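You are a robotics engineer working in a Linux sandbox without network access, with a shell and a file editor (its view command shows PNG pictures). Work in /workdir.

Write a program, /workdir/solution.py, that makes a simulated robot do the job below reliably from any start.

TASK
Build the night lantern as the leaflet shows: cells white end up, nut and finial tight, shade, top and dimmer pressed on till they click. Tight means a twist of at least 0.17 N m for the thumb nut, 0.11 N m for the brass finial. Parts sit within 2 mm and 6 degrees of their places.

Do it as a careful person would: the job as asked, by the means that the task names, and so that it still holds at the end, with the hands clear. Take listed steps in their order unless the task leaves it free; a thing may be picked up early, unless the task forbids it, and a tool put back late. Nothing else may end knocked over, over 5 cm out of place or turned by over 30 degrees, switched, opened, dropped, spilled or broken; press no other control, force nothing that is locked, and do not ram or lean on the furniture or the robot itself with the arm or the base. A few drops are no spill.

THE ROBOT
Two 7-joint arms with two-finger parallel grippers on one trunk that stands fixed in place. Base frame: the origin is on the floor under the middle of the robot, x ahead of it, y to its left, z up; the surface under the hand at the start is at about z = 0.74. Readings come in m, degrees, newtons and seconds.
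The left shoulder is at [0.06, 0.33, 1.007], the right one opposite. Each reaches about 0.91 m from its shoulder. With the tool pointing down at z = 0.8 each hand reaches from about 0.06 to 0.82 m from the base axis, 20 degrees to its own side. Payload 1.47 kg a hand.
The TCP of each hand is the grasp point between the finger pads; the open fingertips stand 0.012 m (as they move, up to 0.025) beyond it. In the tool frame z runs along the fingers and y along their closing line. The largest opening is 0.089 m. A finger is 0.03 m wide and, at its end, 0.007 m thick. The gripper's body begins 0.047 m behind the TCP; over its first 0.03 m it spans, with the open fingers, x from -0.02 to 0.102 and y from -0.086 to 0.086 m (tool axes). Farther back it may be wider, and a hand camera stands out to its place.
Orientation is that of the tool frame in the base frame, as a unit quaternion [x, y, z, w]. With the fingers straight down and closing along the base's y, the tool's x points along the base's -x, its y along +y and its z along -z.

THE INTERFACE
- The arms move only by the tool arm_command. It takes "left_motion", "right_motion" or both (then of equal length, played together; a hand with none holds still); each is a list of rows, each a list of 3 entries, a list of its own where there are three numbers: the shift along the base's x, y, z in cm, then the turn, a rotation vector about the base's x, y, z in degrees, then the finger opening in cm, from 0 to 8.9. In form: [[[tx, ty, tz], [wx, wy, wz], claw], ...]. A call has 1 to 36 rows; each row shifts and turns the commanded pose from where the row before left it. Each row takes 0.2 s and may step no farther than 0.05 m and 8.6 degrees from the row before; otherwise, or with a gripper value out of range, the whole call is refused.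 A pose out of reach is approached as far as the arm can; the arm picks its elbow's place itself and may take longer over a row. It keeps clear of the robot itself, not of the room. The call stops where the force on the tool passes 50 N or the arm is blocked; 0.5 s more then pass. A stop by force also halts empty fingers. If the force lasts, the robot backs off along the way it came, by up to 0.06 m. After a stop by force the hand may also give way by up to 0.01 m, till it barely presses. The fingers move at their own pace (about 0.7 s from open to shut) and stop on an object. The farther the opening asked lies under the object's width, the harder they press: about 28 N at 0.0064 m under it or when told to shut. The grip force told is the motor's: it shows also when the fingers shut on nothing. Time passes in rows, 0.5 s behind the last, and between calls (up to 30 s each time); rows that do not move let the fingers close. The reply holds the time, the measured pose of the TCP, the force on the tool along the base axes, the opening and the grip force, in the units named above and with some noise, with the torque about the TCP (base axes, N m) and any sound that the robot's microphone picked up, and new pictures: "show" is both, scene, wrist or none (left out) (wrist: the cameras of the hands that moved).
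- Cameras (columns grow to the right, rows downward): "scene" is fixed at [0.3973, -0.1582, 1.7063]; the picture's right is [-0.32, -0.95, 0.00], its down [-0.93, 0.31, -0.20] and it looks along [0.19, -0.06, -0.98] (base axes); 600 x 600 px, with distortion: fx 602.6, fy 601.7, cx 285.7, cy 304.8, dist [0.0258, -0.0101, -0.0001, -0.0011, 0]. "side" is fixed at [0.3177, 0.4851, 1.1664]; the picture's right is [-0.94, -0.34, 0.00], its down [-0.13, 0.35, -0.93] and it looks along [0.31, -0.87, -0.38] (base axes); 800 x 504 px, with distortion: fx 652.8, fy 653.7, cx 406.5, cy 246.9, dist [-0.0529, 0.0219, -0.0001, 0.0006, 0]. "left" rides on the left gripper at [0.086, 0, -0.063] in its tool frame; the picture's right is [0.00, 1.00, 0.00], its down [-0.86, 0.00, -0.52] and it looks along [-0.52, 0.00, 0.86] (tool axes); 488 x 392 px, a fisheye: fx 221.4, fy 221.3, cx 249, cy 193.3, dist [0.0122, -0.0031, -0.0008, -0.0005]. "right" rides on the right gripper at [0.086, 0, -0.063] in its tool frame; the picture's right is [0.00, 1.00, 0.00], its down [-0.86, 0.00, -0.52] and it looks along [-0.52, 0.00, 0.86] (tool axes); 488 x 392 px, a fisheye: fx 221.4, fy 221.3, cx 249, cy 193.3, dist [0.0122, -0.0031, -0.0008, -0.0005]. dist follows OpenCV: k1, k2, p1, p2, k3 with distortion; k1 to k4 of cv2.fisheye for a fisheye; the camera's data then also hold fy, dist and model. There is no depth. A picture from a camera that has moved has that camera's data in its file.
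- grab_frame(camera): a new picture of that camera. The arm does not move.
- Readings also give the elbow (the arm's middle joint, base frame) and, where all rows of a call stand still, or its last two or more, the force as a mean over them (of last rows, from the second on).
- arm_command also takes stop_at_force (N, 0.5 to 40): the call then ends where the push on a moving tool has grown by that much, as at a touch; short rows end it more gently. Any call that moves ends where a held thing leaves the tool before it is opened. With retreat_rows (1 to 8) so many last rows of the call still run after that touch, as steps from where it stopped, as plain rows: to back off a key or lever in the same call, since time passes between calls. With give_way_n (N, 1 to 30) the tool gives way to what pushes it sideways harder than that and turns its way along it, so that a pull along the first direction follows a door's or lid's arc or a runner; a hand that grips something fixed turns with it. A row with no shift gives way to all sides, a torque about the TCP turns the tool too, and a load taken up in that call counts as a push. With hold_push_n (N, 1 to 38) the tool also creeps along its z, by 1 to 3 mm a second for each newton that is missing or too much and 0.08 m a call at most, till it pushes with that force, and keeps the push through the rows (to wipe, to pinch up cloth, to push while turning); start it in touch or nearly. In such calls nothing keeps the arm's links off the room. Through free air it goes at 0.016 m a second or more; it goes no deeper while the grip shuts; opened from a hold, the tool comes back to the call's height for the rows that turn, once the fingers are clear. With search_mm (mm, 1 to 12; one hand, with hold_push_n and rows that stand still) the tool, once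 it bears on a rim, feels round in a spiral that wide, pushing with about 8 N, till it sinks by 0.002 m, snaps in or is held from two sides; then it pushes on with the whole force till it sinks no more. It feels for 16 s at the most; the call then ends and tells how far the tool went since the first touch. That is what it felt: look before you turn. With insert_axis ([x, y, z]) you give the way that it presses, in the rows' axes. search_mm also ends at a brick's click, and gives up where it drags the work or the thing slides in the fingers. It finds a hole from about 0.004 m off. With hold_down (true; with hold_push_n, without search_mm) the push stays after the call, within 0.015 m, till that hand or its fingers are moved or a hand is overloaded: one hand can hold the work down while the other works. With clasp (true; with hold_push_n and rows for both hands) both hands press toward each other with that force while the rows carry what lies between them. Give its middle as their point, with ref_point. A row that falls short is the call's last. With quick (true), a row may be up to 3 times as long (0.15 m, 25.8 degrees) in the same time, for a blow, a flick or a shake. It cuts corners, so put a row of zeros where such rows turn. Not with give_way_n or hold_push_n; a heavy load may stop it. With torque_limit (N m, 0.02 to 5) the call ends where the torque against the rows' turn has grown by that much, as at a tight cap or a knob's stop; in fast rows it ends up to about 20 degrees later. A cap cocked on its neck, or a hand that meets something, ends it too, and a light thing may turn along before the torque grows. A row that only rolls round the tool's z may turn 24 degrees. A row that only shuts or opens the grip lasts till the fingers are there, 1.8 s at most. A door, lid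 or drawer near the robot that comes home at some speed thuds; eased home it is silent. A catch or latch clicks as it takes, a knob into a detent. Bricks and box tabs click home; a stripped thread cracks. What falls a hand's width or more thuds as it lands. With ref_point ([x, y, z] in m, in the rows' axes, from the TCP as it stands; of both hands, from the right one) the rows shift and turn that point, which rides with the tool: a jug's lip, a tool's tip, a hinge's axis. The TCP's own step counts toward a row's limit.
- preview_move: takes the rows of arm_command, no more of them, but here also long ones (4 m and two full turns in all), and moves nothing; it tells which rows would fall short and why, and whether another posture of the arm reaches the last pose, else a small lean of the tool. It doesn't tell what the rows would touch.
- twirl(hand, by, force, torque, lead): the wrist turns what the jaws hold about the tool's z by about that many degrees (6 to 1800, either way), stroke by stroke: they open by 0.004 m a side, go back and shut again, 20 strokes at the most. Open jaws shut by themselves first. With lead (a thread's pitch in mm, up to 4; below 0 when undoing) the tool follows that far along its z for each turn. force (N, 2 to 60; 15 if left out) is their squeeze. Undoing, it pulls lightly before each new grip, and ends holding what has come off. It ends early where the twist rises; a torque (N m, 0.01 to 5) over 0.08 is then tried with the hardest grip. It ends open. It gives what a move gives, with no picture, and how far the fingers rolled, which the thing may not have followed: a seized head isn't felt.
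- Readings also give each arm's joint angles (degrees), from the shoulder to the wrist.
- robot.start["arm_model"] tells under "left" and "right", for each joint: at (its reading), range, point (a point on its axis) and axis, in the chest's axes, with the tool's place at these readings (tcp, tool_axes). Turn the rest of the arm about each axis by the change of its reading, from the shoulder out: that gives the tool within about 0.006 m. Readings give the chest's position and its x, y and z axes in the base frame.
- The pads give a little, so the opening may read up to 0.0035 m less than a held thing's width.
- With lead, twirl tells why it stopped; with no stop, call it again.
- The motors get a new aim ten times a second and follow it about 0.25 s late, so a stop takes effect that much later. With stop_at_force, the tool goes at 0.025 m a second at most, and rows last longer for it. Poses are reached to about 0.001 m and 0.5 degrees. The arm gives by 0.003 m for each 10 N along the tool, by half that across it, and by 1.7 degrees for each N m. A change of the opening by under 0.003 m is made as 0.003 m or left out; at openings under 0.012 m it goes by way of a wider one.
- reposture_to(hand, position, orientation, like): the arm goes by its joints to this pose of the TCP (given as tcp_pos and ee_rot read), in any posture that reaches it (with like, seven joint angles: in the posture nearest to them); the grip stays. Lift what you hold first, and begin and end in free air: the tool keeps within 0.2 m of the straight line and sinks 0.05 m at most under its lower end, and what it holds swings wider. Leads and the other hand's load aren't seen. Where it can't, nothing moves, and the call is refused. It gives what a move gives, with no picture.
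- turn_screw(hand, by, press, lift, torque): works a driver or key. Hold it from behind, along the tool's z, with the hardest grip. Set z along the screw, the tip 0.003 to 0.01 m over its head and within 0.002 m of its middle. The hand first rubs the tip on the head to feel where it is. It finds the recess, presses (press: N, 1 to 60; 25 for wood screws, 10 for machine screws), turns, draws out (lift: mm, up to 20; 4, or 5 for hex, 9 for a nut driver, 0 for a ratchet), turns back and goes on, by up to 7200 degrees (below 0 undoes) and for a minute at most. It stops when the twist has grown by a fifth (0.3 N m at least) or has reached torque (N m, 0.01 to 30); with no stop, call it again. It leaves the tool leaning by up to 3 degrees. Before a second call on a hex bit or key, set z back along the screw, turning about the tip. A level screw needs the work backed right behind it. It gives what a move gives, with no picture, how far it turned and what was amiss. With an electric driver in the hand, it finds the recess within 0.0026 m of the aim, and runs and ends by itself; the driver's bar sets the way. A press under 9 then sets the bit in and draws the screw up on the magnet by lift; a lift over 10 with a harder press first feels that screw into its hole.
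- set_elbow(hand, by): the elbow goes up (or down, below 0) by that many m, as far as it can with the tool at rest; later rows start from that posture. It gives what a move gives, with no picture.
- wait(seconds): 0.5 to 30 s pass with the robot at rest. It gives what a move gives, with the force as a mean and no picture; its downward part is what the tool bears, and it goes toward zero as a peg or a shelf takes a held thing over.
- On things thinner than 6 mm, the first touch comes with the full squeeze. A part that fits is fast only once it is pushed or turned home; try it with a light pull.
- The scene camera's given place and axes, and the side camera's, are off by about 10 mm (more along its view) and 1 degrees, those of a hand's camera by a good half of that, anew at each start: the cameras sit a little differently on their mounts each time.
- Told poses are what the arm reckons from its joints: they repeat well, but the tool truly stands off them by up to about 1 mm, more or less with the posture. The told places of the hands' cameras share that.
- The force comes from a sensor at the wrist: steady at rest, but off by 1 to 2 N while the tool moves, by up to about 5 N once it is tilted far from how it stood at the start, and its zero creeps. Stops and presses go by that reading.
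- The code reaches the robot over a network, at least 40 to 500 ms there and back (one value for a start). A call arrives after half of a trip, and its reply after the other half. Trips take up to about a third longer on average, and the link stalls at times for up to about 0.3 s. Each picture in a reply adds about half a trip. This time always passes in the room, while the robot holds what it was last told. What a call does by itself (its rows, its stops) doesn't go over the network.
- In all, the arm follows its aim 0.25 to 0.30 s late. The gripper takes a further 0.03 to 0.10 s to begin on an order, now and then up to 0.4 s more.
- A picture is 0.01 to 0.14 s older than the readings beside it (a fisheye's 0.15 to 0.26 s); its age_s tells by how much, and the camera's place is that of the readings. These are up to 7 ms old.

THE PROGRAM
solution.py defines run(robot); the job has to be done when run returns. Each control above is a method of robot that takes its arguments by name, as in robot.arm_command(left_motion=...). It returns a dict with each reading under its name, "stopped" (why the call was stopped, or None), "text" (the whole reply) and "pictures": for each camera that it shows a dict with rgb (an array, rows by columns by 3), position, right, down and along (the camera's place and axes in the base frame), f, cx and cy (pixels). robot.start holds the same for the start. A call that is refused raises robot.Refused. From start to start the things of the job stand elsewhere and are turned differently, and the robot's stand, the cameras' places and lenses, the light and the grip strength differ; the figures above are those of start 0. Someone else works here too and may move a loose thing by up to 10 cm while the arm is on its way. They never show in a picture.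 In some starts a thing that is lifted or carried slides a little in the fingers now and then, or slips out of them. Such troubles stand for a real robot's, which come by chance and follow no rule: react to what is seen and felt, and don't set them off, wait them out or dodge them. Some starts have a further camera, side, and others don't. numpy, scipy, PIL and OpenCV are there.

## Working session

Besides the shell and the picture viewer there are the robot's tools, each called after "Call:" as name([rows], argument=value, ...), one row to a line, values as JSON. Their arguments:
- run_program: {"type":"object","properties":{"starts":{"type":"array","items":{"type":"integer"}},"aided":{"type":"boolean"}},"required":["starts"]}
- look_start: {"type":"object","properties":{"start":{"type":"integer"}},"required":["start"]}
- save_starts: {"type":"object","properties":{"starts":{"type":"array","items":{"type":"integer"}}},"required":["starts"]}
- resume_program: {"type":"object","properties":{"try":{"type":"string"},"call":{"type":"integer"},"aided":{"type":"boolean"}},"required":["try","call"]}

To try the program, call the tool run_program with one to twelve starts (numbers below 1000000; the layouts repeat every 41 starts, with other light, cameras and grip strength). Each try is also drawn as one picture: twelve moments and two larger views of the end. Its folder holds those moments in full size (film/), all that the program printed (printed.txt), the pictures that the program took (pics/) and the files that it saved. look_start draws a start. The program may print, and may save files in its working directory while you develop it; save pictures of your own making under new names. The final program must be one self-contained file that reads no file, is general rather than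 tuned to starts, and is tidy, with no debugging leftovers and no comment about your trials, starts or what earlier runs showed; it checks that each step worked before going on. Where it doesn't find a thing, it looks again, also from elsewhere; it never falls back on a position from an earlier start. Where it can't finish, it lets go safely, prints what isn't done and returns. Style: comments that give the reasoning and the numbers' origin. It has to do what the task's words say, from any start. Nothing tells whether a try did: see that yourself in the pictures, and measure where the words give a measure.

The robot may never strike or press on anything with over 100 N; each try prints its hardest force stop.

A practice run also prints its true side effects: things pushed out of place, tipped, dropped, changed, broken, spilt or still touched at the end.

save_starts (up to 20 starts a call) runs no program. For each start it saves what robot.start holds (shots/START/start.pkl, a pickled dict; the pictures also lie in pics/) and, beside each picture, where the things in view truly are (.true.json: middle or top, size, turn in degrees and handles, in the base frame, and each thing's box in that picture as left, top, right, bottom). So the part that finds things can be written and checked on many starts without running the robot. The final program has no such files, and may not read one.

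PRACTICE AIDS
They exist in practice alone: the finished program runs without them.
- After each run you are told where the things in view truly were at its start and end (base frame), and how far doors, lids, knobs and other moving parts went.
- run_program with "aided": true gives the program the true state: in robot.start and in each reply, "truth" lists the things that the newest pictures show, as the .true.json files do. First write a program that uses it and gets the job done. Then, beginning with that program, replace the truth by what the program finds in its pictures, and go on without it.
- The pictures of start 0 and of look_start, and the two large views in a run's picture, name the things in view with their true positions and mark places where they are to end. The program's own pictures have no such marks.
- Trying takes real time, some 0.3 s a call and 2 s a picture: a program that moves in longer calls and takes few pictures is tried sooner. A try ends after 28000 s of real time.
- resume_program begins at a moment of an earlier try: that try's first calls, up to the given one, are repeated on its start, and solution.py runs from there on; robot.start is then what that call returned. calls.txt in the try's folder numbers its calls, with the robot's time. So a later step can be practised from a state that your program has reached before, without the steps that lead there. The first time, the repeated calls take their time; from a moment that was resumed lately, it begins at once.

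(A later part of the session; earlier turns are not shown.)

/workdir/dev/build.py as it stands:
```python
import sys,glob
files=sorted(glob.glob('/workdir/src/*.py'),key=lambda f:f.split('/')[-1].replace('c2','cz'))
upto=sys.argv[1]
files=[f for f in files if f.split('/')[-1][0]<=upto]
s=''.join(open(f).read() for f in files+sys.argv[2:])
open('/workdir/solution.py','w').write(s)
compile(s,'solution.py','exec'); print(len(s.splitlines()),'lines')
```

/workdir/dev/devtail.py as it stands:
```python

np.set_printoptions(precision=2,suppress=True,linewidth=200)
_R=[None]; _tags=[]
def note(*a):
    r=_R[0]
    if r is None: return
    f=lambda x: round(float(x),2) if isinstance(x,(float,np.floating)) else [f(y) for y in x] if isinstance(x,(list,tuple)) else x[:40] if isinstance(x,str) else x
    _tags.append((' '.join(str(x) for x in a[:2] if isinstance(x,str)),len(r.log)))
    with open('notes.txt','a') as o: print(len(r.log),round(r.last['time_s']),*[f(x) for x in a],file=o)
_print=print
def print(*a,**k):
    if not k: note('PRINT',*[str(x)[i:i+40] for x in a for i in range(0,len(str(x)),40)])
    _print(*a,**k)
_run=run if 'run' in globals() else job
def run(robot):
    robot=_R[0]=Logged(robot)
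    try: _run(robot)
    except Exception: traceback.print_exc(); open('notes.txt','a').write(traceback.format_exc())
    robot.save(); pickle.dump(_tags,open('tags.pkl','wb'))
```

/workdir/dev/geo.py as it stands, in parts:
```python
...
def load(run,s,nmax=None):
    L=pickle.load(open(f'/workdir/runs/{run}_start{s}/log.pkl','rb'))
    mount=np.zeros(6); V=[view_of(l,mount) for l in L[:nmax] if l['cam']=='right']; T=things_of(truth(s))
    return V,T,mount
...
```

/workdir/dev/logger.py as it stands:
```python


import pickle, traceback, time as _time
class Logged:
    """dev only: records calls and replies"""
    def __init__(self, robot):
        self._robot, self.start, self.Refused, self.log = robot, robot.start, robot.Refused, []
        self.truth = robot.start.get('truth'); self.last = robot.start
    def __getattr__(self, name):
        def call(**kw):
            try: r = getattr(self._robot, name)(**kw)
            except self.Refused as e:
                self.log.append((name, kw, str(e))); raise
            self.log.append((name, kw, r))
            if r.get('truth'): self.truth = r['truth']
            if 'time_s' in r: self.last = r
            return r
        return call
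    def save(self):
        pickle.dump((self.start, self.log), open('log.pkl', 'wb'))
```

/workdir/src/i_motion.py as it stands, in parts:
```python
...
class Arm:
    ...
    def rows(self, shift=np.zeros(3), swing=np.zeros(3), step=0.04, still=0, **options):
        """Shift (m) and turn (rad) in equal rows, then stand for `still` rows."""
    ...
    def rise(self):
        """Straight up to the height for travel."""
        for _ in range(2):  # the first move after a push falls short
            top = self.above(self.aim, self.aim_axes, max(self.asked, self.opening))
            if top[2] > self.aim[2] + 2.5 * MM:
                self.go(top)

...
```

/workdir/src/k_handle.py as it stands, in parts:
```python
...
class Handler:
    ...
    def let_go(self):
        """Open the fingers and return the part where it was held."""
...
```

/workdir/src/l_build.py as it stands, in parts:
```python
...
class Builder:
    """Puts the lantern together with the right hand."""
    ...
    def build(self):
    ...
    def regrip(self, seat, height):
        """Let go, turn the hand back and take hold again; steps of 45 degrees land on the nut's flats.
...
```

```bash
cd /workdir; cat runs/026_start21/printed.txt | sed "s/'//g" | cut -c1-170 | head -14; python3 - <<'E'
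import pickle,glob,numpy as np
from scipy.spatial.transform import Rotation as Rot
yaw=lambda r: np.degrees(np.arctan2(*Rot.from_quat(r['right_ee_rot']).as_matrix()[[1,0],0]))
for run in sorted(glob.glob('runs/02[14]*/log.pkl')):
    st,log=pickle.load(open(run,'rb'))
    notes=[l.split() for l in open(run.replace('log.pkl','notes.txt'))]
    k=[w for w in notes if w[2]=='stroke' and 'stopped' in w]
    if not k: continue
    i=int(k[0][0])-1; r=log[i][2]
    pk=[w for w in notes if w[2]=='peck' and int(w[0])<i][-1]; lw=[w for w in notes if w[2] in('lowered','inspect') and int(w[0])<i][-2:]
    print(run[5:16],k[0][3:6],r['right_moment'],len(log[i][1]['right_motion']),r['stopped'][:17],' '.join(pk[3:]),[' '.join(x[2:5]) for x in lw])
E
```

```text
start -0.2 [0.11, 0.08, 0.03] [-0.5, -0.8, -0.1] 23.1 850.0 {finial: 0, foot: 0, nut: 0, plate: 0, shade: 0, top: 0}  
push 2 -0.2 [0.09, 0.1, 0.02] [-1.5, -1.0, 3.3] 23.1 850.0 {finial: 0, foot: 0, nut: 0, plate: 0, shade: 0, top: 0}  
0 2.5 [0.11, 0.06, 0.21] [-0.4, -0.8, 1.9] 23.1 850.0 {finial: 0, foot: 0, nut: 3, plate: 0, shade: 0, top: 0}  
1 5.4 [0.11, 0.12, 0.24] [0.4, -0.5, 2.1] 23.1 850.0 {finial: 0, foot: 0, nut: 6, plate: 0, shade: 0, top: 0}  
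2 8.4 [0.09, 0.03, 0.3] [0.4, -0.8, 2.6] 23.1 849.9 {finial: 0, foot: 0, nut: 8, plate: 0, shade: 0, top: 0}  
3 11.2 [0.15, 0.09, 0.24] [1.3, -1.3, 0.1] 23.5 849.9 {finial: 0, foot: 0, nut: 11, plate: 0, shade: 0, top: 0}  
4 14.2 [0.08, 0.03, 0.36] [-0.8, -1.4, 3.6] 23.5 849.9 {finial: 0, foot: 1, nut: 13, plate: 1, shade: 0, top: 0}  
5 17.1 [0.07, -0.08, 0.28] [0.1, -0.1, 2.3] 24.1 849.7 {finial: 0, foot: 1, nut: 14, plate: 1, shade: 0, top: 0}  
6 20.1 [0.13, 0.08, 0.31] [0.4, -0.8, 2.5] 24.1 849.7 {finial: 0, foot: 1, nut: 14, plate: 1, shade: 0, top: 0}  
7 23.2 [0.11, 0.15, 0.28] [-0.6, -0.8, 2.9] 24.5 849.6 {finial: 0, foot: 1, nut: 14, plate: 1, shade: 0, top: 0}  
8 26.5 [0.03, -0.03, 0.22] [0.2, -0.4, 0.7] 24.8 849.5 {finial: 0, foot: 1, nut: 15, plate: 1, shade: 0, top: 0}  
9 29.3 [0.1, 0.14, 0.24] [0.7, -0.7, 2.3] 24.8 849.4 {finial: 0, foot: 1, nut: 15, plate: 1, shade: 0, top: 0}  
10 32.6 [0.1, 0.0, 0.19] [0.4, -0.7, 2.1] 24.8 849.3 {finial: 0, foot: 1, nut: 15, plate: 1, shade: 0, top: 0}  
11 35.6 [0.11, 0.03, 0.15] [0.9, -0.9, 0.2] 24.8 849.3 {finial: 0, foot: 1, nut: 15, plate: 1, shade: 0, top: 0}  
021_start1/ ['122.19', '2012.64', '76.51'] [-0.1, 0.0, -0.01] 14 stopped in row 7  0 0 [-0.05 -0.59 -4.05] [-0.3 -2.2 4.1] ['lowered -0.1 [', 'inspect plate 0.1']
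021_start17 ['95.97', '1987.08', '76.85'] [-0.16, -0.23, -0.03] 14 stopped in row 6  0 0 [-0.22 0.38 -4.2 ] [-3.2 0. 3.5] ['lowered -0.3 [-0.7', 'inspect plate 0.93']
021_start21 ['115.37', '1983.39', '77.31'] [0.04, -0.03, 0.03] 14 stopped in row 7  0 0 [ 0.74 -0.22 -3.6 ] [ 2.6 -0.5 2.9] ['lowered 0.3 [', 'inspect plate 0.89']
021_start25 ['129.03', '1996.12', '76.62'] [-0.05, -0.04, 0.01] 14 stopped in row 7  0 0 [ 0.2 -0.22 -4.2 ] [-1.7 0.6 3.5] ['lowered -0.3 [-0.3', 'inspect plate 1.38']
021_start5/ ['111.3', '2001.55', '77.15'] [-0.01, -0.02, -0.01] 14 stopped in row 6  0 0 [-0.49 -0.87 -3.6 ] [-2. -2.3 2.6] ['lowered 0.2 [0.1', 'inspect plate 0.43']
021_start6/ ['120.01', '1986.82', '76.71'] [0.1, 0.13, -0.02] 14 stopped in row 7  0 0 [ 0.07 -0.32 -4. ] [-1. -0.7 4. ] ['lowered 0.1 [', 'inspect plate 0.59']
024_start15 ['140.86', '1995.96', '76.95'] [-0.03, 0.09, -0.08] 14 stopped in row 8  0 0 [ 0.3 0.54 -4.1 ] [0.5 0.1 3.2] ['lowered 0.5 [0.', 'lowered 0.2 [0.4']
024_start45 ['135.68', '2003.14', '76.41'] [-0.02, -0.1, -0.07] 14 stopped in row 7  0 0 [ 0.38 -0.5 -4.4 ] [-1.6 -0.7 3.9] ['lowered -0.3 [-0.3', 'lowered 0.4 [-0.1']
024_start50 ['114.24', '2003.76', '76.55'] [-0.01, -0.1, -0.07] 14 stopped in row 7  0 0 [ 0.14 -0.02 -4.1 ] [-3. 0.4 3.5] ['lowered 0.1 [-0.2', 'lowered -0.2 [-0.7']
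024_start51 ['112.19', '2002.44', '77.15'] [-0.05, -0.01, -0.05] 14 stopped in row 6  0 0 [ 0.52 -0.42 -4. ] [ 0. -1.6 4.3] ['lowered 0.3 [-0.1', 'lowered -0.1 [-0.1']
024_start64 ['124.53', '2014.03', '76.5'] [-0.07, -0.02, -0.08] 14 stopped in row 7  0 0 [ 0.2 -0.89 -4.5 ] [-1.1 -2.4 4.5] ['lowered 0.3 [0.2', 'lowered -0.0 [']
024_start67 ['139.57', '2007.26', '76.71'] [-0.08, -0.06, 0.03] 14 stopped in row 8  0 0 [-0.54 0.09 -4.1 ] [-2.1 -0.5 3.9] ['lowered -0.3 [-0.4', 'lowered -0.3 [-0.3']
024_start68 ['146.56', '2013.8', '77.21'] [0.03, -0.1, -0.14] 14 stopped in row 8  0 0 [ 0.34 -0.23 -4.1 ] [-2.1 -1.1 3.8] ['lowered -1.1 [-1.1', 'lowered -0.4 [-1.']
```

```bash
cd /workdir; cat > dev/x8.py <<'E'

class Enough(BaseException): pass
STEPS[:] = [s for s in STEPS if s[0]=='nut']+[s for s in STEPS if s[0]!='nut']
def _tighten(self, seat, twist):
    arm=self.arm; zero=self.regrip(seat,0); w=arm.opening; T=[]
    for i in range(40):
        arm.rows(swing=arm.aim_axes[:, 2] * np.radians(3), still=1, hold_push_n=2)
        T.append(round(arm.twist-zero,2)); note('twist',arm.twist-zero,arm.opening/MM,self.height/MM)
        if arm.opening>w+0.9*MM: break
    print(T); self.handler.let_go(); arm.rise(); raise Enough()
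Builder.tighten=_tighten
_run0=run
def run(robot):
    try: Builder(robot).build()
    except Enough: pass
E
python3 dev/build.py l dev/x8.py dev/logger.py dev/devtail.py
```

```text
1968 lines
```

Call:
run_program(starts=[50,51,64,68])

```text
start 50: the program ran to its end; ended at 219 s after 111 calls; force stops 0; side effects: none; picture: runs/027_start50/film.png
truly, at the start (base frame, m): lantern foot middle [0.568, -0.214, 0.783], turned -88.0 degrees; green cell middle [0.356, -0.042, 0.765], turned 18.0 degrees; green cell middle [0.474, -0.068, 0.765], turned 111.0 degrees; green cell middle [0.617, -0.3, 0.765], turned -158.0 degrees; battery barrel middle [0.564, -0.035, 0.766], turned -153.0 degrees; brass collar middle [0.37, -0.127, 0.746], turned -44.0 degrees; light plate middle [0.467, 0.046, 0.747], turned 112.0 degrees; amber filter middle [0.674, -0.28, 0.757], turned -88.0 degrees; thumb nut middle [0.458, -0.284, 0.748], turned -91.0 degrees; lantern shade middle [0.603, -0.407, 0.766], turned -80.0 degrees; lantern top middle [0.49, -0.491, 0.753], turned 144.0 degrees; brass finial middle [0.559, -0.338, 0.754], turned -70.0 degrees; dimmer cap middle [0.47, -0.209, 0.747], turned 83.0 degrees; foremast middle [0.575, 0.115, 0.771], turned -90.0 degrees; anchor winch middle [0.475, 0.115, 0.747], turned -90.0 degrees; deck crane middle [0.475, 0.2, 0.755], turned -90.0 degrees
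truly, at the end (base frame, m): lantern foot middle [0.567, -0.212, 0.783], turned -98.0 degrees; green cell middle [0.356, -0.042, 0.765], turned 18.0 degrees; green cell middle [0.474, -0.068, 0.765], turned 111.0 degrees; green cell middle [0.617, -0.3, 0.765], turned -158.0 degrees; battery barrel middle [0.564, -0.035, 0.766], turned -153.0 degrees; brass collar middle [0.37, -0.127, 0.746], turned -44.0 degrees; light plate middle [0.467, 0.046, 0.747], turned 112.0 degrees; amber filter middle [0.674, -0.28, 0.757], turned -88.0 degrees; thumb nut middle [0.567, -0.212, 0.825], turned 146.0 degrees; lantern shade middle [0.603, -0.407, 0.766], turned -80.0 degrees; lantern top middle [0.49, -0.491, 0.753], turned 144.0 degrees; brass finial middle [0.559, -0.338, 0.754], turned -70.0 degrees; dimmer cap middle [0.47, -0.209, 0.747], turned 83.0 degrees; lantern leaflet middle [0.888, -0.223, 0.873], turned -92.0 degrees; foremast middle [0.575, 0.115, 0.771], turned -90.0 degrees; anchor winch middle [0.475, 0.115, 0.747], turned -90.0 degrees
[0.16, 0.18, 0.19, 0.24, 0.23, 0.31, 0.28, 0.38, 0.28, 0.27, 0.34, 0.33]

start 51: the program ran to its end; ended at 218 s after 115 calls; force stops 0; side effects: none; picture: runs/027_start51/film.png
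truly, at the start (base frame, m): lantern foot middle [0.569, -0.144, 0.783], turned -90.0 degrees; green cell middle [0.625, 0.019, 0.765], turned -94.0 degrees; green cell middle [0.575, -0.028, 0.765], turned 30.0 degrees; green cell middle [0.488, -0.201, 0.765], turned -150.0 degrees; battery barrel middle [0.372, 0.021, 0.766], turned -13.0 degrees; brass collar middle [0.688, -0.1, 0.746], turned -158.0 degrees; light plate middle [0.702, 0.095, 0.747], turned -3.0 degrees; amber filter middle [0.43, -0.187, 0.757], turned -82.0 degrees; thumb nut middle [0.487, -0.265, 0.748], turned 165.0 degrees; lantern shade middle [0.659, -0.267, 0.766], turned 65.0 degrees; lantern top middle [0.602, -0.409, 0.753], turned -124.0 degrees; brass finial middle [0.427, -0.25, 0.754], turned 66.0 degrees; dimmer cap middle [0.566, -0.247, 0.747], turned -6.0 degrees; anchor winch middle [0.475, 0.165, 0.747], turned -90.0 degrees; foremast middle [0.575, 0.165, 0.771], turned -90.0 degrees; deck crane middle [0.475, 0.25, 0.755], turned -90.0 degrees
truly, at the end (base frame, m): lantern foot middle [0.57, -0.14, 0.783], turned -103.0 degrees; green cell middle [0.625, 0.019, 0.765], turned -94.0 degrees; green cell middle [0.575, -0.028, 0.765], turned 30.0 degrees; green cell middle [0.488, -0.201, 0.765], turned -150.0 degrees; battery barrel middle [0.372, 0.021, 0.766], turned -13.0 degrees; brass collar middle [0.688, -0.1, 0.746], turned -158.0 degrees; light plate middle [0.702, 0.095, 0.747], turned -3.0 degrees; amber filter middle [0.43, -0.187, 0.757], turned -82.0 degrees; thumb nut middle [0.57, -0.14, 0.825], turned 48.0 degrees; lantern shade middle [0.659, -0.267, 0.766], turned 65.0 degrees; lantern top middle [0.602, -0.409, 0.753], turned -124.0 degrees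; brass finial middle [0.427, -0.25, 0.754], turned 66.0 degrees; dimmer cap middle [0.566, -0.247, 0.747], turned -6.0 degrees; lantern leaflet middle [0.849, -0.234, 0.873], turned -91.0 degrees; foremast middle [0.575, 0.165, 0.771], turned -90.0 degrees; anchor winch middle [0.475, 0.165, 0.747], turned -90.0 degrees
[0.02, 0.04, 0.08, 0.1, 0.12, 0.16, 0.15, 0.19, 0.2, 0.22, 0.24, 0.26, 0.38, 0.3, 0.33, 0.37, 0.29]

start 64: the program ran to its end; ended at 206 s after 107 calls; force stops 0; side effects: none; picture: runs/027_start64/film.png
truly, at the start (base frame, m): lantern foot middle [0.513, -0.28, 0.783], turned 15.0 degrees; green cell middle [0.402, -0.053, 0.765], turned -33.0 degrees; green cell middle [0.459, -0.157, 0.765], turned 2.0 degrees; green cell middle [0.414, -0.263, 0.765], turned 150.0 degrees; battery barrel middle [0.515, -0.058, 0.766], turned 4.0 degrees; brass collar middle [0.661, -0.048, 0.746], turned -157.0 degrees; light plate middle [0.709, -0.321, 0.747], turned -75.0 degrees; amber filter middle [0.659, -0.199, 0.757], turned 122.0 degrees; thumb nut middle [0.48, -0.384, 0.748], turned 155.0 degrees; lantern shade middle [0.644, -0.479, 0.766], turned -150.0 degrees; lantern top middle [0.544, -0.449, 0.753], turned 26.0 degrees; brass finial middle [0.622, -0.34, 0.754], turned 25.0 degrees; dimmer cap middle [0.603, -0.118, 0.747], turned 53.0 degrees; anchor winch middle [0.475, 0.115, 0.747], turned -90.0 degrees; foremast middle [0.575, 0.115, 0.771], turned -90.0 degrees; deck crane middle [0.475, 0.2, 0.755], turned -90.0 degrees
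truly, at the end (base frame, m): lantern foot middle [0.513, -0.279, 0.783], turned 6.0 degrees; green cell middle [0.402, -0.053, 0.765], turned -33.0 degrees; green cell middle [0.459, -0.157, 0.765], turned 2.0 degrees; green cell middle [0.414, -0.263, 0.765], turned 150.0 degrees; battery barrel middle [0.515, -0.058, 0.766], turned 4.0 degrees; brass collar middle [0.661, -0.048, 0.746], turned -157.0 degrees; light plate middle [0.709, -0.321, 0.747], turned -75.0 degrees; amber filter middle [0.659, -0.199, 0.757], turned 122.0 degrees; thumb nut middle [0.513, -0.279, 0.825], turned 10.0 degrees; lantern shade middle [0.644, -0.479, 0.766], turned -150.0 degrees; lantern top middle [0.544, -0.449, 0.753], turned 26.0 degrees; brass finial middle [0.622, -0.34, 0.754], turned 25.0 degrees; dimmer cap middle [0.603, -0.118, 0.747], turned 53.0 degrees; lantern leaflet middle [0.887, -0.256, 0.873], turned -90.0 degrees; crane tower middle [0.475, 0.28, 0.755], turned -90.0 degrees; model hull middle [0.565, 0.356, 0.802], turned -90.0 degrees
[0.18, 0.1, 0.23, 0.23, 0.2, 0.37, 0.25, 0.3, 0.26, 0.31, 0.33]

start 68: the program ran to its end; ended at 202 s after 110 calls; force stops 0; side effects: none; picture: runs/027_start68/film.png
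truly, at the start (base frame, m): lantern foot middle [0.593, -0.105, 0.783], turned 33.0 degrees; green cell middle [0.733, 0.118, 0.765], turned 96.0 degrees; green cell middle [0.613, 0.003, 0.765], turned 106.0 degrees; green cell middle [0.571, -0.314, 0.765], turned -166.0 degrees; battery barrel middle [0.428, -0.06, 0.766], turned -91.0 degrees; brass collar middle [0.739, -0.049, 0.746], turned -24.0 degrees; light plate middle [0.51, -0.232, 0.747], turned 66.0 degrees; amber filter middle [0.35, -0.061, 0.757], turned -106.0 degrees; thumb nut middle [0.617, -0.311, 0.748], turned 155.0 degrees; lantern shade middle [0.713, -0.281, 0.766], turned 97.0 degrees; lantern top middle [0.353, -0.279, 0.753], turned 108.0 degrees; brass finial middle [0.357, -0.167, 0.754], turned 82.0 degrees; dimmer cap middle [0.445, -0.436, 0.747], turned -80.0 degrees; anchor winch middle [0.475, 0.165, 0.747], turned -90.0 degrees; foremast middle [0.575, 0.165, 0.771], turned -90.0 degrees; deck crane middle [0.475, 0.25, 0.755], turned -90.0 degrees
truly, at the end (base frame, m): lantern foot middle [0.593, -0.104, 0.783], turned 26.0 degrees; green cell middle [0.733, 0.118, 0.765], turned 96.0 degrees; green cell middle [0.613, 0.003, 0.765], turned 106.0 degrees; green cell middle [0.571, -0.314, 0.765], turned -166.0 degrees; battery barrel middle [0.428, -0.06, 0.766], turned -91.0 degrees; brass collar middle [0.739, -0.049, 0.746], turned -24.0 degrees; light plate middle [0.51, -0.232, 0.747], turned 66.0 degrees; amber filter middle [0.35, -0.061, 0.757], turned -106.0 degrees; thumb nut middle [0.593, -0.104, 0.825], turned 42.0 degrees; lantern shade middle [0.713, -0.281, 0.766], turned 97.0 degrees; lantern top middle [0.353, -0.279, 0.753], turned 108.0 degrees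; brass finial middle [0.357, -0.167, 0.754], turned 82.0 degrees; dimmer cap middle [0.445, -0.436, 0.747], turned -80.0 degrees; foremast middle [0.575, 0.165, 0.771], turned -90.0 degrees; lantern leaflet middle [0.899, -0.171, 0.873], turned -90.0 degrees; anchor winch middle [0.475, 0.165, 0.747], turned -90.0 degrees
[0.19, 0.21, 0.24, 0.25, 0.26, 0.28, 0.27, 0.39, 0.36, 0.32]
```

```bash
cd /workdir; ls; ls src dev; wc -l src/*; cat src/a_head.py src/c2_parts.py
```

```text
dev
pics
runs
shots
solution.py
src
start0
view
dev:
armfit.py
base0.py
build.py
common.py
devtail.py
drift.py
fake.py
geo.json
geo.py
geofit.pkl
geofit.py
kin.py
lib.py
logger.py
mounts.pkl
nt.sh
replay.py
rings.py
sheet.py
short.sh
showlog.py
side.py
t_ik.py
tagsheet.py
x1.py
x2.py
x3.py
x4.py
x5.py
x6.py
x7.py
x8.py
xhead.py
y1.py
y2.py
zoom.py

src:
a_head.py
c2_parts.py
c_shape.py
d_view.py
e_fit.py
f_find.py
g_room.py
h_arm.py
i_motion.py
j_survey.py
k_handle.py
l_build.py
   47 src/a_head.py
   68 src/c2_parts.py
  144 src/c_shape.py
  162 src/d_view.py
  174 src/e_fit.py
  110 src/f_find.py
  110 src/g_room.py
  132 src/h_arm.py
  261 src/i_motion.py
  199 src/j_survey.py
  154 src/k_handle.py
  353 src/l_build.py
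 1914 total
from contextlib import suppress
from functools import cached_property
from itertools import islice, product
from typing import NamedTuple

import numpy as np
import cv2
from scipy.optimize import linear_sum_assignment
from scipy.spatial.transform import Rotation

MM = 1e-3
UP = np.array([0.0, 0.0, 1.0])
TABLE_Z = 0.74  # told height of the table; the camera fit is tied to it


def unit(v):
    return v / (np.linalg.norm(v, axis=-1, keepdims=True) + 1e-12)


def turn(rotvec):
    """Rotation matrix of a rotation vector in radians."""
    return cv2.Rodrigues(np.asarray(rotvec, float))[0]


def about_z(degrees):
    return turn(UP * np.radians(degrees))


def rotvec_of(matrix):
    return Rotation.from_matrix(matrix).as_rotvec()


def wrap(degrees, period=360.0):
    return (degrees + period / 2) % period - period / 2


def bearing(v):
    return float(np.degrees(np.arctan2(v[1], v[0])))


def heading(degrees):
    return about_z(degrees)[:, 0]


def angle_between(a, b):
    return float(np.degrees(np.arccos(np.clip(unit(a) @ unit(b), -1, 1))))


# The kit. Outer sizes are the parts' own; rims, bores and steps were measured from
# pictures at close range and are good to about 0.2 mm.
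def tube(inner, outer, height):
    return Shape(Solid([(inner, 0), (outer, 0), (outer, height), (inner, height)]))


PIN = heading(-90) * 44.0  # the dimmer's pin on the foot, mm
SOCKETS = [heading(90 + 120 * k) * 12.1 for k in range(3)]  # one lies opposite the pin
SHAPES = {
    "foot": Shape(Solid([(0, 0), (56, 0), (56, 13), (53, 16), (22.8, 16), (22.8, 34.7), (2.6, 35, 0), (2.6, 87), (0, 87)]),
                  Solid([(0, 15), (2.4, 15, 0), (2.4, 22.5), (0, 22.5)], PIN),
                  *(Solid([(0, 17), (7.75, 17, 0), (7.75, 35.2), (7.75, 36, 0), (0, 36)], at, hollow=True) for at in SOCKETS)),
    "pin": Shape(Solid([(0, 0), (2.4, 0, 0), (2.4, 6.5), (0, 6.5)])),
    "socket": Shape(Solid([(7.75, 0, 0), (7.75, 0.1)])),  # its rim alone
    "cell": Shape(Solid([(0, 0), (7.2, 0), (7.2, 38.4), (7.2, 48.9), (2.7, 48.9, 0), (2.7, 50.2), (0, 50.2)])),
    "barrel": tube(23.4, 26.8, 52),
    "dimmer": Shape(Solid([(0, 0), (8.4, 0), (8.4, 14.3), (0, 15)])),
    "collar": tube(27.4, 30, 11.9),
    "plate": Shape(Solid([(3.4, 0), (27, 0), (27, 8.3), (22.4, 8), (22.6, 13.7), (20, 13.6), (19.9, 8.2), (3.4, 8)])),
    "nut": Shape(Solid([(3.6, 0), (7, 0), (7, 6, 0), (12.3, 6), (12.3, 15.8), (3.6, 16)])),
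    "filter": tube(15.9, 18.85, 34),
    "shade": Shape(Solid([(23.2, 0), (27, 0), (26.3, 18, 0), (25, 36, 0), (23.6, 52), (20.05, 52)])),
    "top": Shape(Solid([(0, 0), (19.7, 0), (19.7, 6, 0), (25, 6), (25, 14), (15, 17, 0), (2.3, 18.5, 0), (2.3, 26), (0, 26)])),
    "finial": Shape(Solid([(0, 0), (9, 0), (9, 12, 0), (12.5, 15.3), (12.5, 23.9), (8, 28.2), (0, 28.2)])),
}
# How far a part's axis can lean when it has fallen and come to rest, from the faces of its hull.
# The plain tubes are the same both ways up.
RESTS = {"cell": (90,), "barrel": (90,), "dimmer": (90, 180), "collar": (90,), "plate": (180,), "nut": (48, 90, 180),
         "filter": (90,), "shade": (93.5, 180), "top": (152,), "finial": (77, 90, 136, 180)}


def resting(name, spot, tilt, toward):
    """A part on the table with its middle over the spot and its axis leaning toward a bearing."""
    thing = Thing(name, spot, about_z(toward) @ turn([0, np.radians(tilt), 0]))
    thing.position += spot - thing.middle
    thing.position[2] += TABLE_Z - thing.placed(thing.shape.skin)[:, 2].min()
    return thing


class Fit(NamedTuple):
    """How a part is held and how it goes on."""
    width: float  # between the fingers
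    tips: float  # the fingertips above its underside
    lowest: float  # any lower, they would meet the lantern or the part the palm
    highest: float  # any higher, they would not hold it
    entry: float  # its underside above the foot's, where it would strike a rim if it were off
    seat: float  # the same where it belongs
    onto: str  # the part that guides it
    finish: str


FITS = {name: Fit(*np.multiply(sizes, MM), onto, finish) for name, *sizes, onto, finish in [
    ("foot", 45.6, 21, 18, 28, 0, 0, "", ""),
    ("cell", 14.4, 34, 22, 42, 35, 16, "foot", "lower"),
    ("barrel", 53.6, 32, 22, 44, 35, 16, "foot", "lower"),
    ("dimmer", 16.8, 4, 3, 8, 22.5, 16, "foot", "press"),
    ("collar", 60.0, 2, 1, 6, 68, 16, "barrel", "let fall"),
    ("plate", 53.6, 2, 0, 4, 87, 68, "foot", "lower"),
    ("nut", 24.2, 8, 6, 11, 87, 77, "foot", "screw"),
    ("filter", 37.7, 16, 8, 27, 82, 77, "plate", "lower"),
    ("shade", 48.5, 36, 26, 43, 82, 77, "plate", "press"),
    ("top", 49.7, 6.5, 3, 9, 129, 123, "shade", "press"),
    ("finial", 24.8, 13, 5, 19, 150, 141, "top", "screw")]}
# The leaflet's order, with each part's place on the foot (mm).
STEPS = ([("cell", socket) for socket in SOCKETS] + [("barrel", np.zeros(3)), ("dimmer", PIN)]
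         + [(name, np.zeros(3)) for name in ("collar", "plate", "nut", "filter", "shade", "top", "finial")])
```

```bash
cd /workdir; cat src/h_arm.py src/i_motion.py
```

```text
OPEN = 0.089


def tool_axes(side, lean=0.0):
    """The tool pointing down with its camera at the bearing `side`; a lean raises the camera."""
    c, s = np.cos(np.radians(lean)), np.sin(np.radians(lean))
    x, z = heading(side) * c + UP * s, heading(side) * s - UP * c
    return np.c_[x, np.cross(z, x), z]


def box_skin(low, high, spacing):
    """Points on the faces of a box."""
    lines = [np.linspace(a, b, 2 + int((b - a) / spacing)) for a, b in zip(low, high)]
    points = np.stack(np.meshgrid(*lines), -1).reshape(-1, 3)
    return points[(np.isclose(points, low) | np.isclose(points, high)).any(1)]


_skins = {}


def hand_skin(opening):
    """Points all over the gripper, in the tool frame."""
    key = round(opening / MM)
    if key not in _skins:
        wide = max(0.055, opening / 2 + 0.042)  # the links: 86 mm as told when open
        body = [((-0.020, -wide, -0.085), (0.020, wide, -0.047)),
                ((-0.060, -0.052, -0.150), (0.040, 0.052, -0.085)),  # housing
                ((0.066, -0.018, -0.082), (0.102, 0.018, -0.047)),  # camera
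                ((0.020, -0.008, -0.120), (0.080, 0.008, -0.070))]  # its bracket
        _skins[key] = np.vstack([box_skin(*b, 5 * MM) for b in finger_boxes(opening)] + [box_skin(*b, 9 * MM) for b in body])
    return _skins[key]


class Kinematics:
    """An arm's joints, from the model that the robot tells."""

    def __init__(self, start, hand):
        model, chest = start["arm_model"][hand], np.array(start["chest position"])
        self.inward = 1 if hand == "right" else -1  # along y; the arms mirror each other
        self.at = np.array(model["at"])
        self.range = np.array(model["range"])
        self.points, self.axes = np.array(model["point"]) + chest, unit(np.array(model["axis"]))
        self.tcp, self.tool = np.array(model["tcp"]) + chest, np.array(model["tool_axes"]).T
        self.shoulder = self.points[0]

    def forward(self, joints):
        """The joints' points and axes, and the tool's position and axes."""
        rotation, shift = np.eye(3), np.zeros(3)
        points, axes = np.empty((7, 3)), np.empty((7, 3))
        for i, change in enumerate(np.radians(joints - self.at)):
            points[i], axes[i] = rotation @ self.points[i] + shift, rotation @ self.axes[i]
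            step = turn(axes[i] * change)
            rotation, shift = step @ rotation, step @ (shift - points[i]) + points[i]
        return points, axes, rotation @ self.tcp + shift, rotation @ self.tool

    def swivel(self, points):
        """Degrees that the elbow leans inward, about the line from shoulder to wrist."""
        line, elbow = unit(points[4] - points[0]), points[3] - points[0]
        up = unit(UP - line * line[2])
        return self.inward * np.degrees(np.arctan2(elbow @ np.cross(up, line), elbow @ up))

    def step(self, joints, position, rotation):
        """Jacobian and pose error at these joints."""
        points, axes, tcp, tool = self.forward(joints)
        jacobian = np.vstack([np.cross(axes, tcp - points).T, axes.T])
        return jacobian, np.r_[position - tcp, cv2.Rodrigues(rotation @ tool.T)[0].ravel()], points, axes

    def solve(self, position, rotation, swivel):
        """Joints for a pose with the elbow at `swivel`, or None."""
        if np.linalg.norm(position - 0.25 * rotation[:, 2] - self.shoulder) > 0.73:
            return None  # the wrist, 0.25 m behind the TCP, is beyond the stretched arm's 0.73 m
        toward = self.inward * bearing(position - self.points[0])
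        # A typical posture for a tool that points down, turned toward the place.
        joints = np.array([toward - 2.2 * swivel, -45, 2.2 * swivel, 90, swivel, 70, 0.0])
        if abs(swivel) < 60:
            joints[[0, 2]] = toward - np.sign(swivel) * 110, np.sign(swivel) * 110
        _, axes, _, tool = self.forward(joints)
        joints[6] = np.degrees(np.arctan2(np.cross(tool[:, 0], rotation[:, 0]) @ axes[6], tool[:, 0] @ rotation[:, 0]))
        for _ in range(25):
            jacobian, error, points, axes = self.step(joints, position, rotation)
            now = self.swivel(points)
            error = np.r_[error, np.radians(swivel - now)]
            if np.abs(error).max() < 1e-4:
                break
            row = np.zeros(7)
            for i in range(4):  # only the first four joints move elbow and wrist
                moved = points.copy()
                moved[i + 1:] += np.cross(axes[i], points[i + 1:] - points[i]) * 1e-4
                row[i] = np.radians(self.swivel(moved) - now) / 1e-4
            jacobian = np.vstack([jacobian, row])
            change = np.linalg.solve(jacobian.T @ jacobian + 1e-5 * np.eye(7), jacobian.T @ error)
            joints = joints + np.degrees(change) * min(1, 0.5 / np.abs(change).max())
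        else:
            return None
        if joints[1] > 0:  # the shoulder gives the same elbow in two ways; changing over takes a wide swing
            joints = joints * [1, -1, 1, 1, 1, 1, 1] + [180, 0, 180, 0, 0, 0, 0]
        return wrap(joints) if self.within(wrap(joints)) else None

    def within(self, joints, margin=10):
        # The elbow is straight at 21 degrees, and within 12 of that it hardly moves the hand;
        # folded beyond 162 the robot refuses the pose.
        return bool((joints > self.range[:, 0] + margin).all() and (joints < self.range[:, 1] - margin).all()
                    and 33 < joints[3] < 162)

    def follow(self, joints, position, rotation, count=8):
        """The postures along a straight move: the arm takes the least turn of its joints."""
        _, _, start, tool = self.forward(joints)
        swing, path = rotvec_of(rotation @ tool.T), []
        for s in np.linspace(0, 1, count + 1)[1:]:
            for _ in range(3):
                jacobian, error, _, _ = self.step(joints, start + s * (position - start), turn(s * swing) @ tool)
                joints = joints + np.degrees(jacobian.T @ np.linalg.solve(jacobian @ jacobian.T + 1e-4 * np.eye(6), error))
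            path.append(joints)
        return path

    def balls(self, joints):
        """Centres and radii of balls that cover the links, as pictures of the arm show them.

        The elbow's housing ends 0.135 m outward of its joint, the wrist's 0.125 m."""
        points, axes, tcp, tool = self.forward(joints)
        shoulder, elbow, wrist = points[0], points[3], points[4]
        out4, out6 = -self.inward * axes[3], -self.inward * axes[5]
        along = axes[4] * np.sign(axes[4] @ (wrist - elbow))
        flange = tcp - tool[:, 2] * 0.17
        chains = [(0.060, [shoulder, points[2]]),
                  (0.050, [elbow - 0.04 * out4, elbow + 0.09 * out4, wrist - 0.22 * along, wrist - 0.15 * along]),
                  (0.036, [wrist - 0.15 * along, wrist - 0.08 * along + 0.085 * out6, wrist + 0.09 * out6]),
                  (0.046, [wrist + 0.075 * out6, wrist - 0.01 * out6, tcp - tool[:, 2] * 0.255, flange])]
        centres = [np.vstack([np.linspace(a, b, 4) for a, b in zip(c, c[1:])]) for _, c in chains]
        return np.vstack(centres), np.concatenate([np.full(len(c), r) for c, (r, _) in zip(centres, chains)])



class Trouble(Exception):
    """A step did not go as planned."""


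class NoWay(Trouble):
    """The arm has no way to a pose; it has touched nothing."""


class Astray(Trouble):
    """A part is not where it was last seen or held."""


class Dropped(Astray):
    """A part has slipped out of the fingers."""


SWIVELS = (50, 62, 38, 74, 26, 10)  # elbow leans to try: inward keeps it off the wall
CARRY_MARGIN = 0.018  # room kept all round on the way from place to place


class Arm:
    """One arm: its readings, its moves, and the check that they touch nothing."""

    def __init__(self, robot, hand, room):
        self.robot, self.hand, self.room = robot, hand, room
        self.model = Kinematics(robot.start, hand)
        self.mount = np.zeros(6)
        self.other = None
        self.load = None  # what the fingers hold, as a thing in the tool frame
        self.load_width = 0.0
        self.asked = OPEN
        self.clicks = 0  # snap fits heard to take, less those heard to let go again
        self.retries = 0  # a step that is tried again is tried in another way
        self.read(robot.start)
        # The arm follows its aim in steps of 1 mm and half a degree. Moves are reckoned from
        # the aim, not from the reading, or these errors would add up.
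        self.aim, self.aim_axes = self.position, self.axes

    def read(self, reply):
        def value(name):
            return np.array(reply[f"{self.hand}_{name}"], float)
        self.position, self.axes = value("tcp_pos"), Rotation.from_quat(value("ee_rot")).as_matrix()
        self.joints, self.force = value("joint angles"), value("contact_force")
        self.opening, self.twist = float(value("gripper_width")), float(value("moment")[2])

    def call(self, control, **arguments):
        try:
            reply = getattr(self.robot, control)(**arguments)
        except self.robot.Refused as refusal:
            raise NoWay(f"the {self.hand} arm refused a move: {refusal}")
        self.read(reply)
        heard = reply.get("heard") or ""
        self.clicks += heard.count("snap") - heard.count("pop")
        if self.load is not None and self.opening < self.load_width - 6 * MM:
            name, self.load = self.load.name, None
            self.aim, self.aim_axes = self.position, self.axes
            raise Dropped(f"the {name} slipped out of the fingers")
        return reply

    @property
    def side(self):
        return bearing(self.axes[:, 0])

    def carried(self):
        """The load where it is in the room."""
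        return Thing(self.load.name, self.position + self.axes @ self.load.position, self.axes @ self.load.rotation, self.load.shape)

    def take_as_load(self, thing):
        self.load = Thing(thing.name, (thing.position - self.position) @ self.axes, self.axes.T @ thing.rotation, thing.shape)
        self.load_width = self.opening

    def sides(self):
        """Bearings for the camera, those that need the least turn of the wrist first."""
        return sorted(range(0, 360, 15), key=lambda side: self.wrist_turn(side + 100 * self.retries))

    def wrist_turn(self, side):
        return abs((side - 147) % 360 - (self.side - 147) % 360)  # the wrist's stop lies near 147 degrees

    # Straight moves

    def rows(self, shift=np.zeros(3), swing=np.zeros(3), step=0.04, still=0, **options):
        """Shift (m) and turn (rad) in equal rows, then stand for `still` rows."""
        count = int(np.ceil(max(np.linalg.norm(shift) / step, np.linalg.norm(swing) / 0.14)))
        rows = [[(shift * 100 / count).tolist(), np.degrees(swing / count).tolist(), self.asked * 100] for _ in range(count)]
        rows += [[[0, 0, 0], [0, 0, 0], self.asked * 100]] * max(still, 0 if rows else 1)
        for first in range(0, len(rows), 36):
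            reply = self.call("arm_command", **{f"{self.hand}_motion": rows[first:first + 36]}, **options)
            if reply["stopped"]:
                break
        if not reply["stopped"] and "hold_push_n" not in options:
            self.aim, self.aim_axes = self.aim + shift, turn(swing) @ self.aim_axes
            if np.linalg.norm(self.aim - self.position) > 2.5 * MM:  # a push before had left the true aim elsewhere
                self.aim = self.position
        elif "stop_at_force" in options and not swing.any():  # the aim stays on the line
            self.aim = self.aim + unit(shift) * (unit(shift) @ (self.position - self.aim))
        else:
            self.aim, self.aim_axes = self.position, self.axes
        return reply

    def move(self, position, axes=None, **options):
        swing = np.zeros(3) if axes is None else rotvec_of(axes @ self.aim_axes.T)
        return self.rows(position - self.aim, swing * (np.linalg.norm(swing) > 1e-6), **options)

    def go(self, position, axes=None, **options):
        """A straight move through free air."""
        stopped = self.move(position, axes, **options)["stopped"]
        if stopped:
            raise Trouble(f"the {self.hand} arm was stopped: {stopped}")

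    def roll(self, degrees, step=22.5, **options):
        """Turn about the tool's own z, clockwise as seen from behind; returns the reply and the turn made."""
        count, before = int(np.ceil(abs(degrees) / step)), self.axes
        row = [[0, 0, 0], (self.aim_axes[:, 2] * degrees / count).tolist(), self.asked * 100]
        reply = self.call("arm_command", **{f"{self.hand}_motion": [row] * count}, **options)
        self.aim, self.aim_axes = self.position, self.axes
        return reply, degrees / 2 + wrap(bearing(before.T @ self.axes[:, 0]) - degrees / 2)

    def grip(self, opening):
        self.asked = float(np.clip(opening, 0, OPEN))
        return self.rows()

    def spread(self, opening):
        """Open the empty fingers in the air, a step away from the wall if they need the room."""
        lack = self.room.wall + 0.01 - (hand_skin(opening) @ self.axes[1]).min() - self.position[1]
        if lack > 0:
            self.go(self.aim + [0, lack + 2 * MM, 0])
        if opening != self.asked:
            self.grip(opening)

    def look(self):
        """A picture from the hand at rest; the still row outlasts the camera's delay."""
        return self.view_in(self.rows(show="wrist"))

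    def view_in(self, reply):
        return View(reply["pictures"][self.hand], self.mount, (self.position, self.axes, self.opening))

    # Room to move

    def skin(self, opening):
        """Points on the hand and its load, and in their middle, so that no post is left to stand up inside them."""
        points = [hand_skin(opening), [0, 0, tip_reach(opening)]]
        return np.vstack(points if self.load is None else points + [self.load.position, self.load.placed(self.load.shape.skin)])

    def lack(self, skin):
        """How much higher these points have to be for travel."""
        return CARRY_MARGIN - min(self.room.headroom(skin, CARRY_MARGIN), skin[:, 2].min() - TABLE_Z - self.room.tallest)

    def above(self, position, axes, opening):
        """The lowest place straight above a pose from which the hand can travel."""
        return position + UP * max(0, self.lack(self.skin(opening) @ axes.T + position) + 2 * MM)

    def spare(self, joints, opening, margin, without=()):
        """How much more than the margin the arm at these joints has to spare (m)."""
        _, _, position, axes = self.model.forward(joints)
        skin = self.skin(opening) @ axes.T + position
        centres, radii = self.model.balls(joints)
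        links = max(margin, 0.02)  # the links' forms are known less well than the hand's
        gaps = [-self.lack(skin) if margin >= CARRY_MARGIN else self.room.headroom(skin, margin, without),
                self.room.headroom(centres - UP * radii[:, None], 0.05, without) - links,
                skin[:, 1].min() - self.room.wall - margin,
                (centres[:, 1] - radii).min() - self.room.wall - links]
        others, sizes = self.other.model.balls(self.other.joints)
        others, sizes = np.vstack([others, self.other.position - self.other.axes[:, 2] * 0.06]), np.r_[sizes, 0.11]
        mine, radii = np.vstack([centres, position - axes[:, 2] * 0.06]), np.r_[radii, 0.11]
        gaps.append((np.linalg.norm(mine[:, None] - others, axis=-1) - sizes - radii[:, None]).min() - links)
        return min(gaps)

    def postures(self, position, axes, swivels=SWIVELS):
        for swivel in swivels:
            joints = self.model.solve(position, axes, swivel)
            if joints is not None:
                yield joints

    def posture(self, position, axes, margin=CARRY_MARGIN):
        """Joints for a pose with room to spare, or None."""
        return next((q for q in self.postures(position, axes) if self.spare(q, self.asked, margin) >= 0), None)

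    def way_down(self, poses, opening, without=(), lift=0.0):
        """The first of the (position, axes) poses that the hand can sink to from above with the most room.

        Returns its number in the list, the place above it (by `lift` at least) and the joints there."""
        hand = [hand_skin(opening) @ axes.T + position for position, axes in poses]
        postures = {}
        for margin in (0.012, 0.008, 0.004):
            for i, (position, axes) in enumerate(poses):
                if self.room.headroom(hand[i], margin, without) < 0 or hand[i][:, 1].min() < self.room.wall + margin:
                    continue
                top = self.above(position + UP * lift, axes, opening)
                if i not in postures:
                    postures[i] = [(q, self.model.follow(q, position, axes, count=4)[-1]) for q in self.postures(top, axes)]
                for high, low in postures[i]:
                    if self.model.within(low) and min(self.spare(q, opening, margin, without) for q in (high, low)) >= 0:
                        return i, top, high
        raise NoWay("the hand has no room to get down there")

    def roll_room(self, way, opening, without):
        """How far the hand can roll from here in one way (1 or -1), in degrees."""
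        joints, degrees = self.joints, 0.0
        while degrees < 315:
            joints = self.model.follow(joints, self.position, self.axes @ about_z(way * (degrees + 22.5)), count=2)[-1]
            if not self.model.within(joints) or self.spare(joints, opening, 0.008, without) < 0:
                break
            degrees += 22.5
        return degrees

    def rise(self):
        """Straight up to the height for travel."""
        for _ in range(2):  # the first move after a push falls short
            top = self.above(self.aim, self.aim_axes, max(self.asked, self.opening))
            if top[2] > self.aim[2] + 2.5 * MM:
                self.go(top)

    def route(self, goal):
        """Postures through which the arm gets to the goal by turning its joints evenly."""
        def spare(joints):
            return self.spare(joints, max(self.asked, self.opening), CARRY_MARGIN)

        def free(a, b):
            count = 2 + int(np.abs(b - a).max() / 3)
            least = min(0, spare(a), spare(b)) - 1 * MM  # a tight end may be left the way it lies
            return all(spare(q) >= least for q in np.linspace(a, b, count + 1)[1:-1])

        if free(self.joints, goal):
            return [goal]
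        ends = [self.model.forward(q)[2:] for q in (self.joints, goal)]
        random = np.random.default_rng(self.retries)
        from_here, to_goal = [], []
        for attempt in range(150):
            # Ways by one or two places in between, at first close to the direct one.
            position, axes = ends[attempt % 2]
            spread = min(0.2, 0.03 + 0.003 * attempt)
            position = position + random.uniform(0, 0.6) * (ends[1 - attempt % 2][0] - position)
            position = position + random.uniform([-1, -0.4 * self.model.inward, 0], [0.4, self.model.inward, 1]) * spread
            via = self.posture(position, tool_axes(bearing(axes[:, 0]) + random.uniform(-600, 600) * spread))
            if via is None:
                continue
            first, last = free(self.joints, via), free(via, goal)
            if first and last:
                return [via, goal]
            for a, b in [(via, q) for q in to_goal[-4:] if first] + [(q, via) for q in from_here[-4:] if last]:
                if free(a, b):
                    return [a, b, goal]
            from_here += [via] * first
            to_goal += [via] * last
        raise NoWay(f"no free way for the {self.hand} arm")

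    def travel(self, position, axes, joints=None):
        """Go to a pose by the joints: rows would let the elbow drift toward the wall."""
        joints = self.posture(position, axes) if joints is None else joints
        if joints is None:
            raise NoWay(f"the {self.hand} hand has no room at {position.round(3)}")
        route = self.route(joints)
        poses = [self.model.forward(q)[2:] for q in route[:-1]] + [(position, axes)]
        for q, (place, tool) in zip(route, poses):
            reply = self.call("reposture_to", hand=self.hand, position=place.tolist(),
                              orientation=Rotation.from_matrix(tool).as_quat().tolist(), like=q.tolist())
            self.aim, self.aim_axes = (self.position, self.axes) if reply["stopped"] else (place, tool)
            if reply["stopped"]:
                raise Trouble(f"the {self.hand} arm was stopped: {reply['stopped']}")
```

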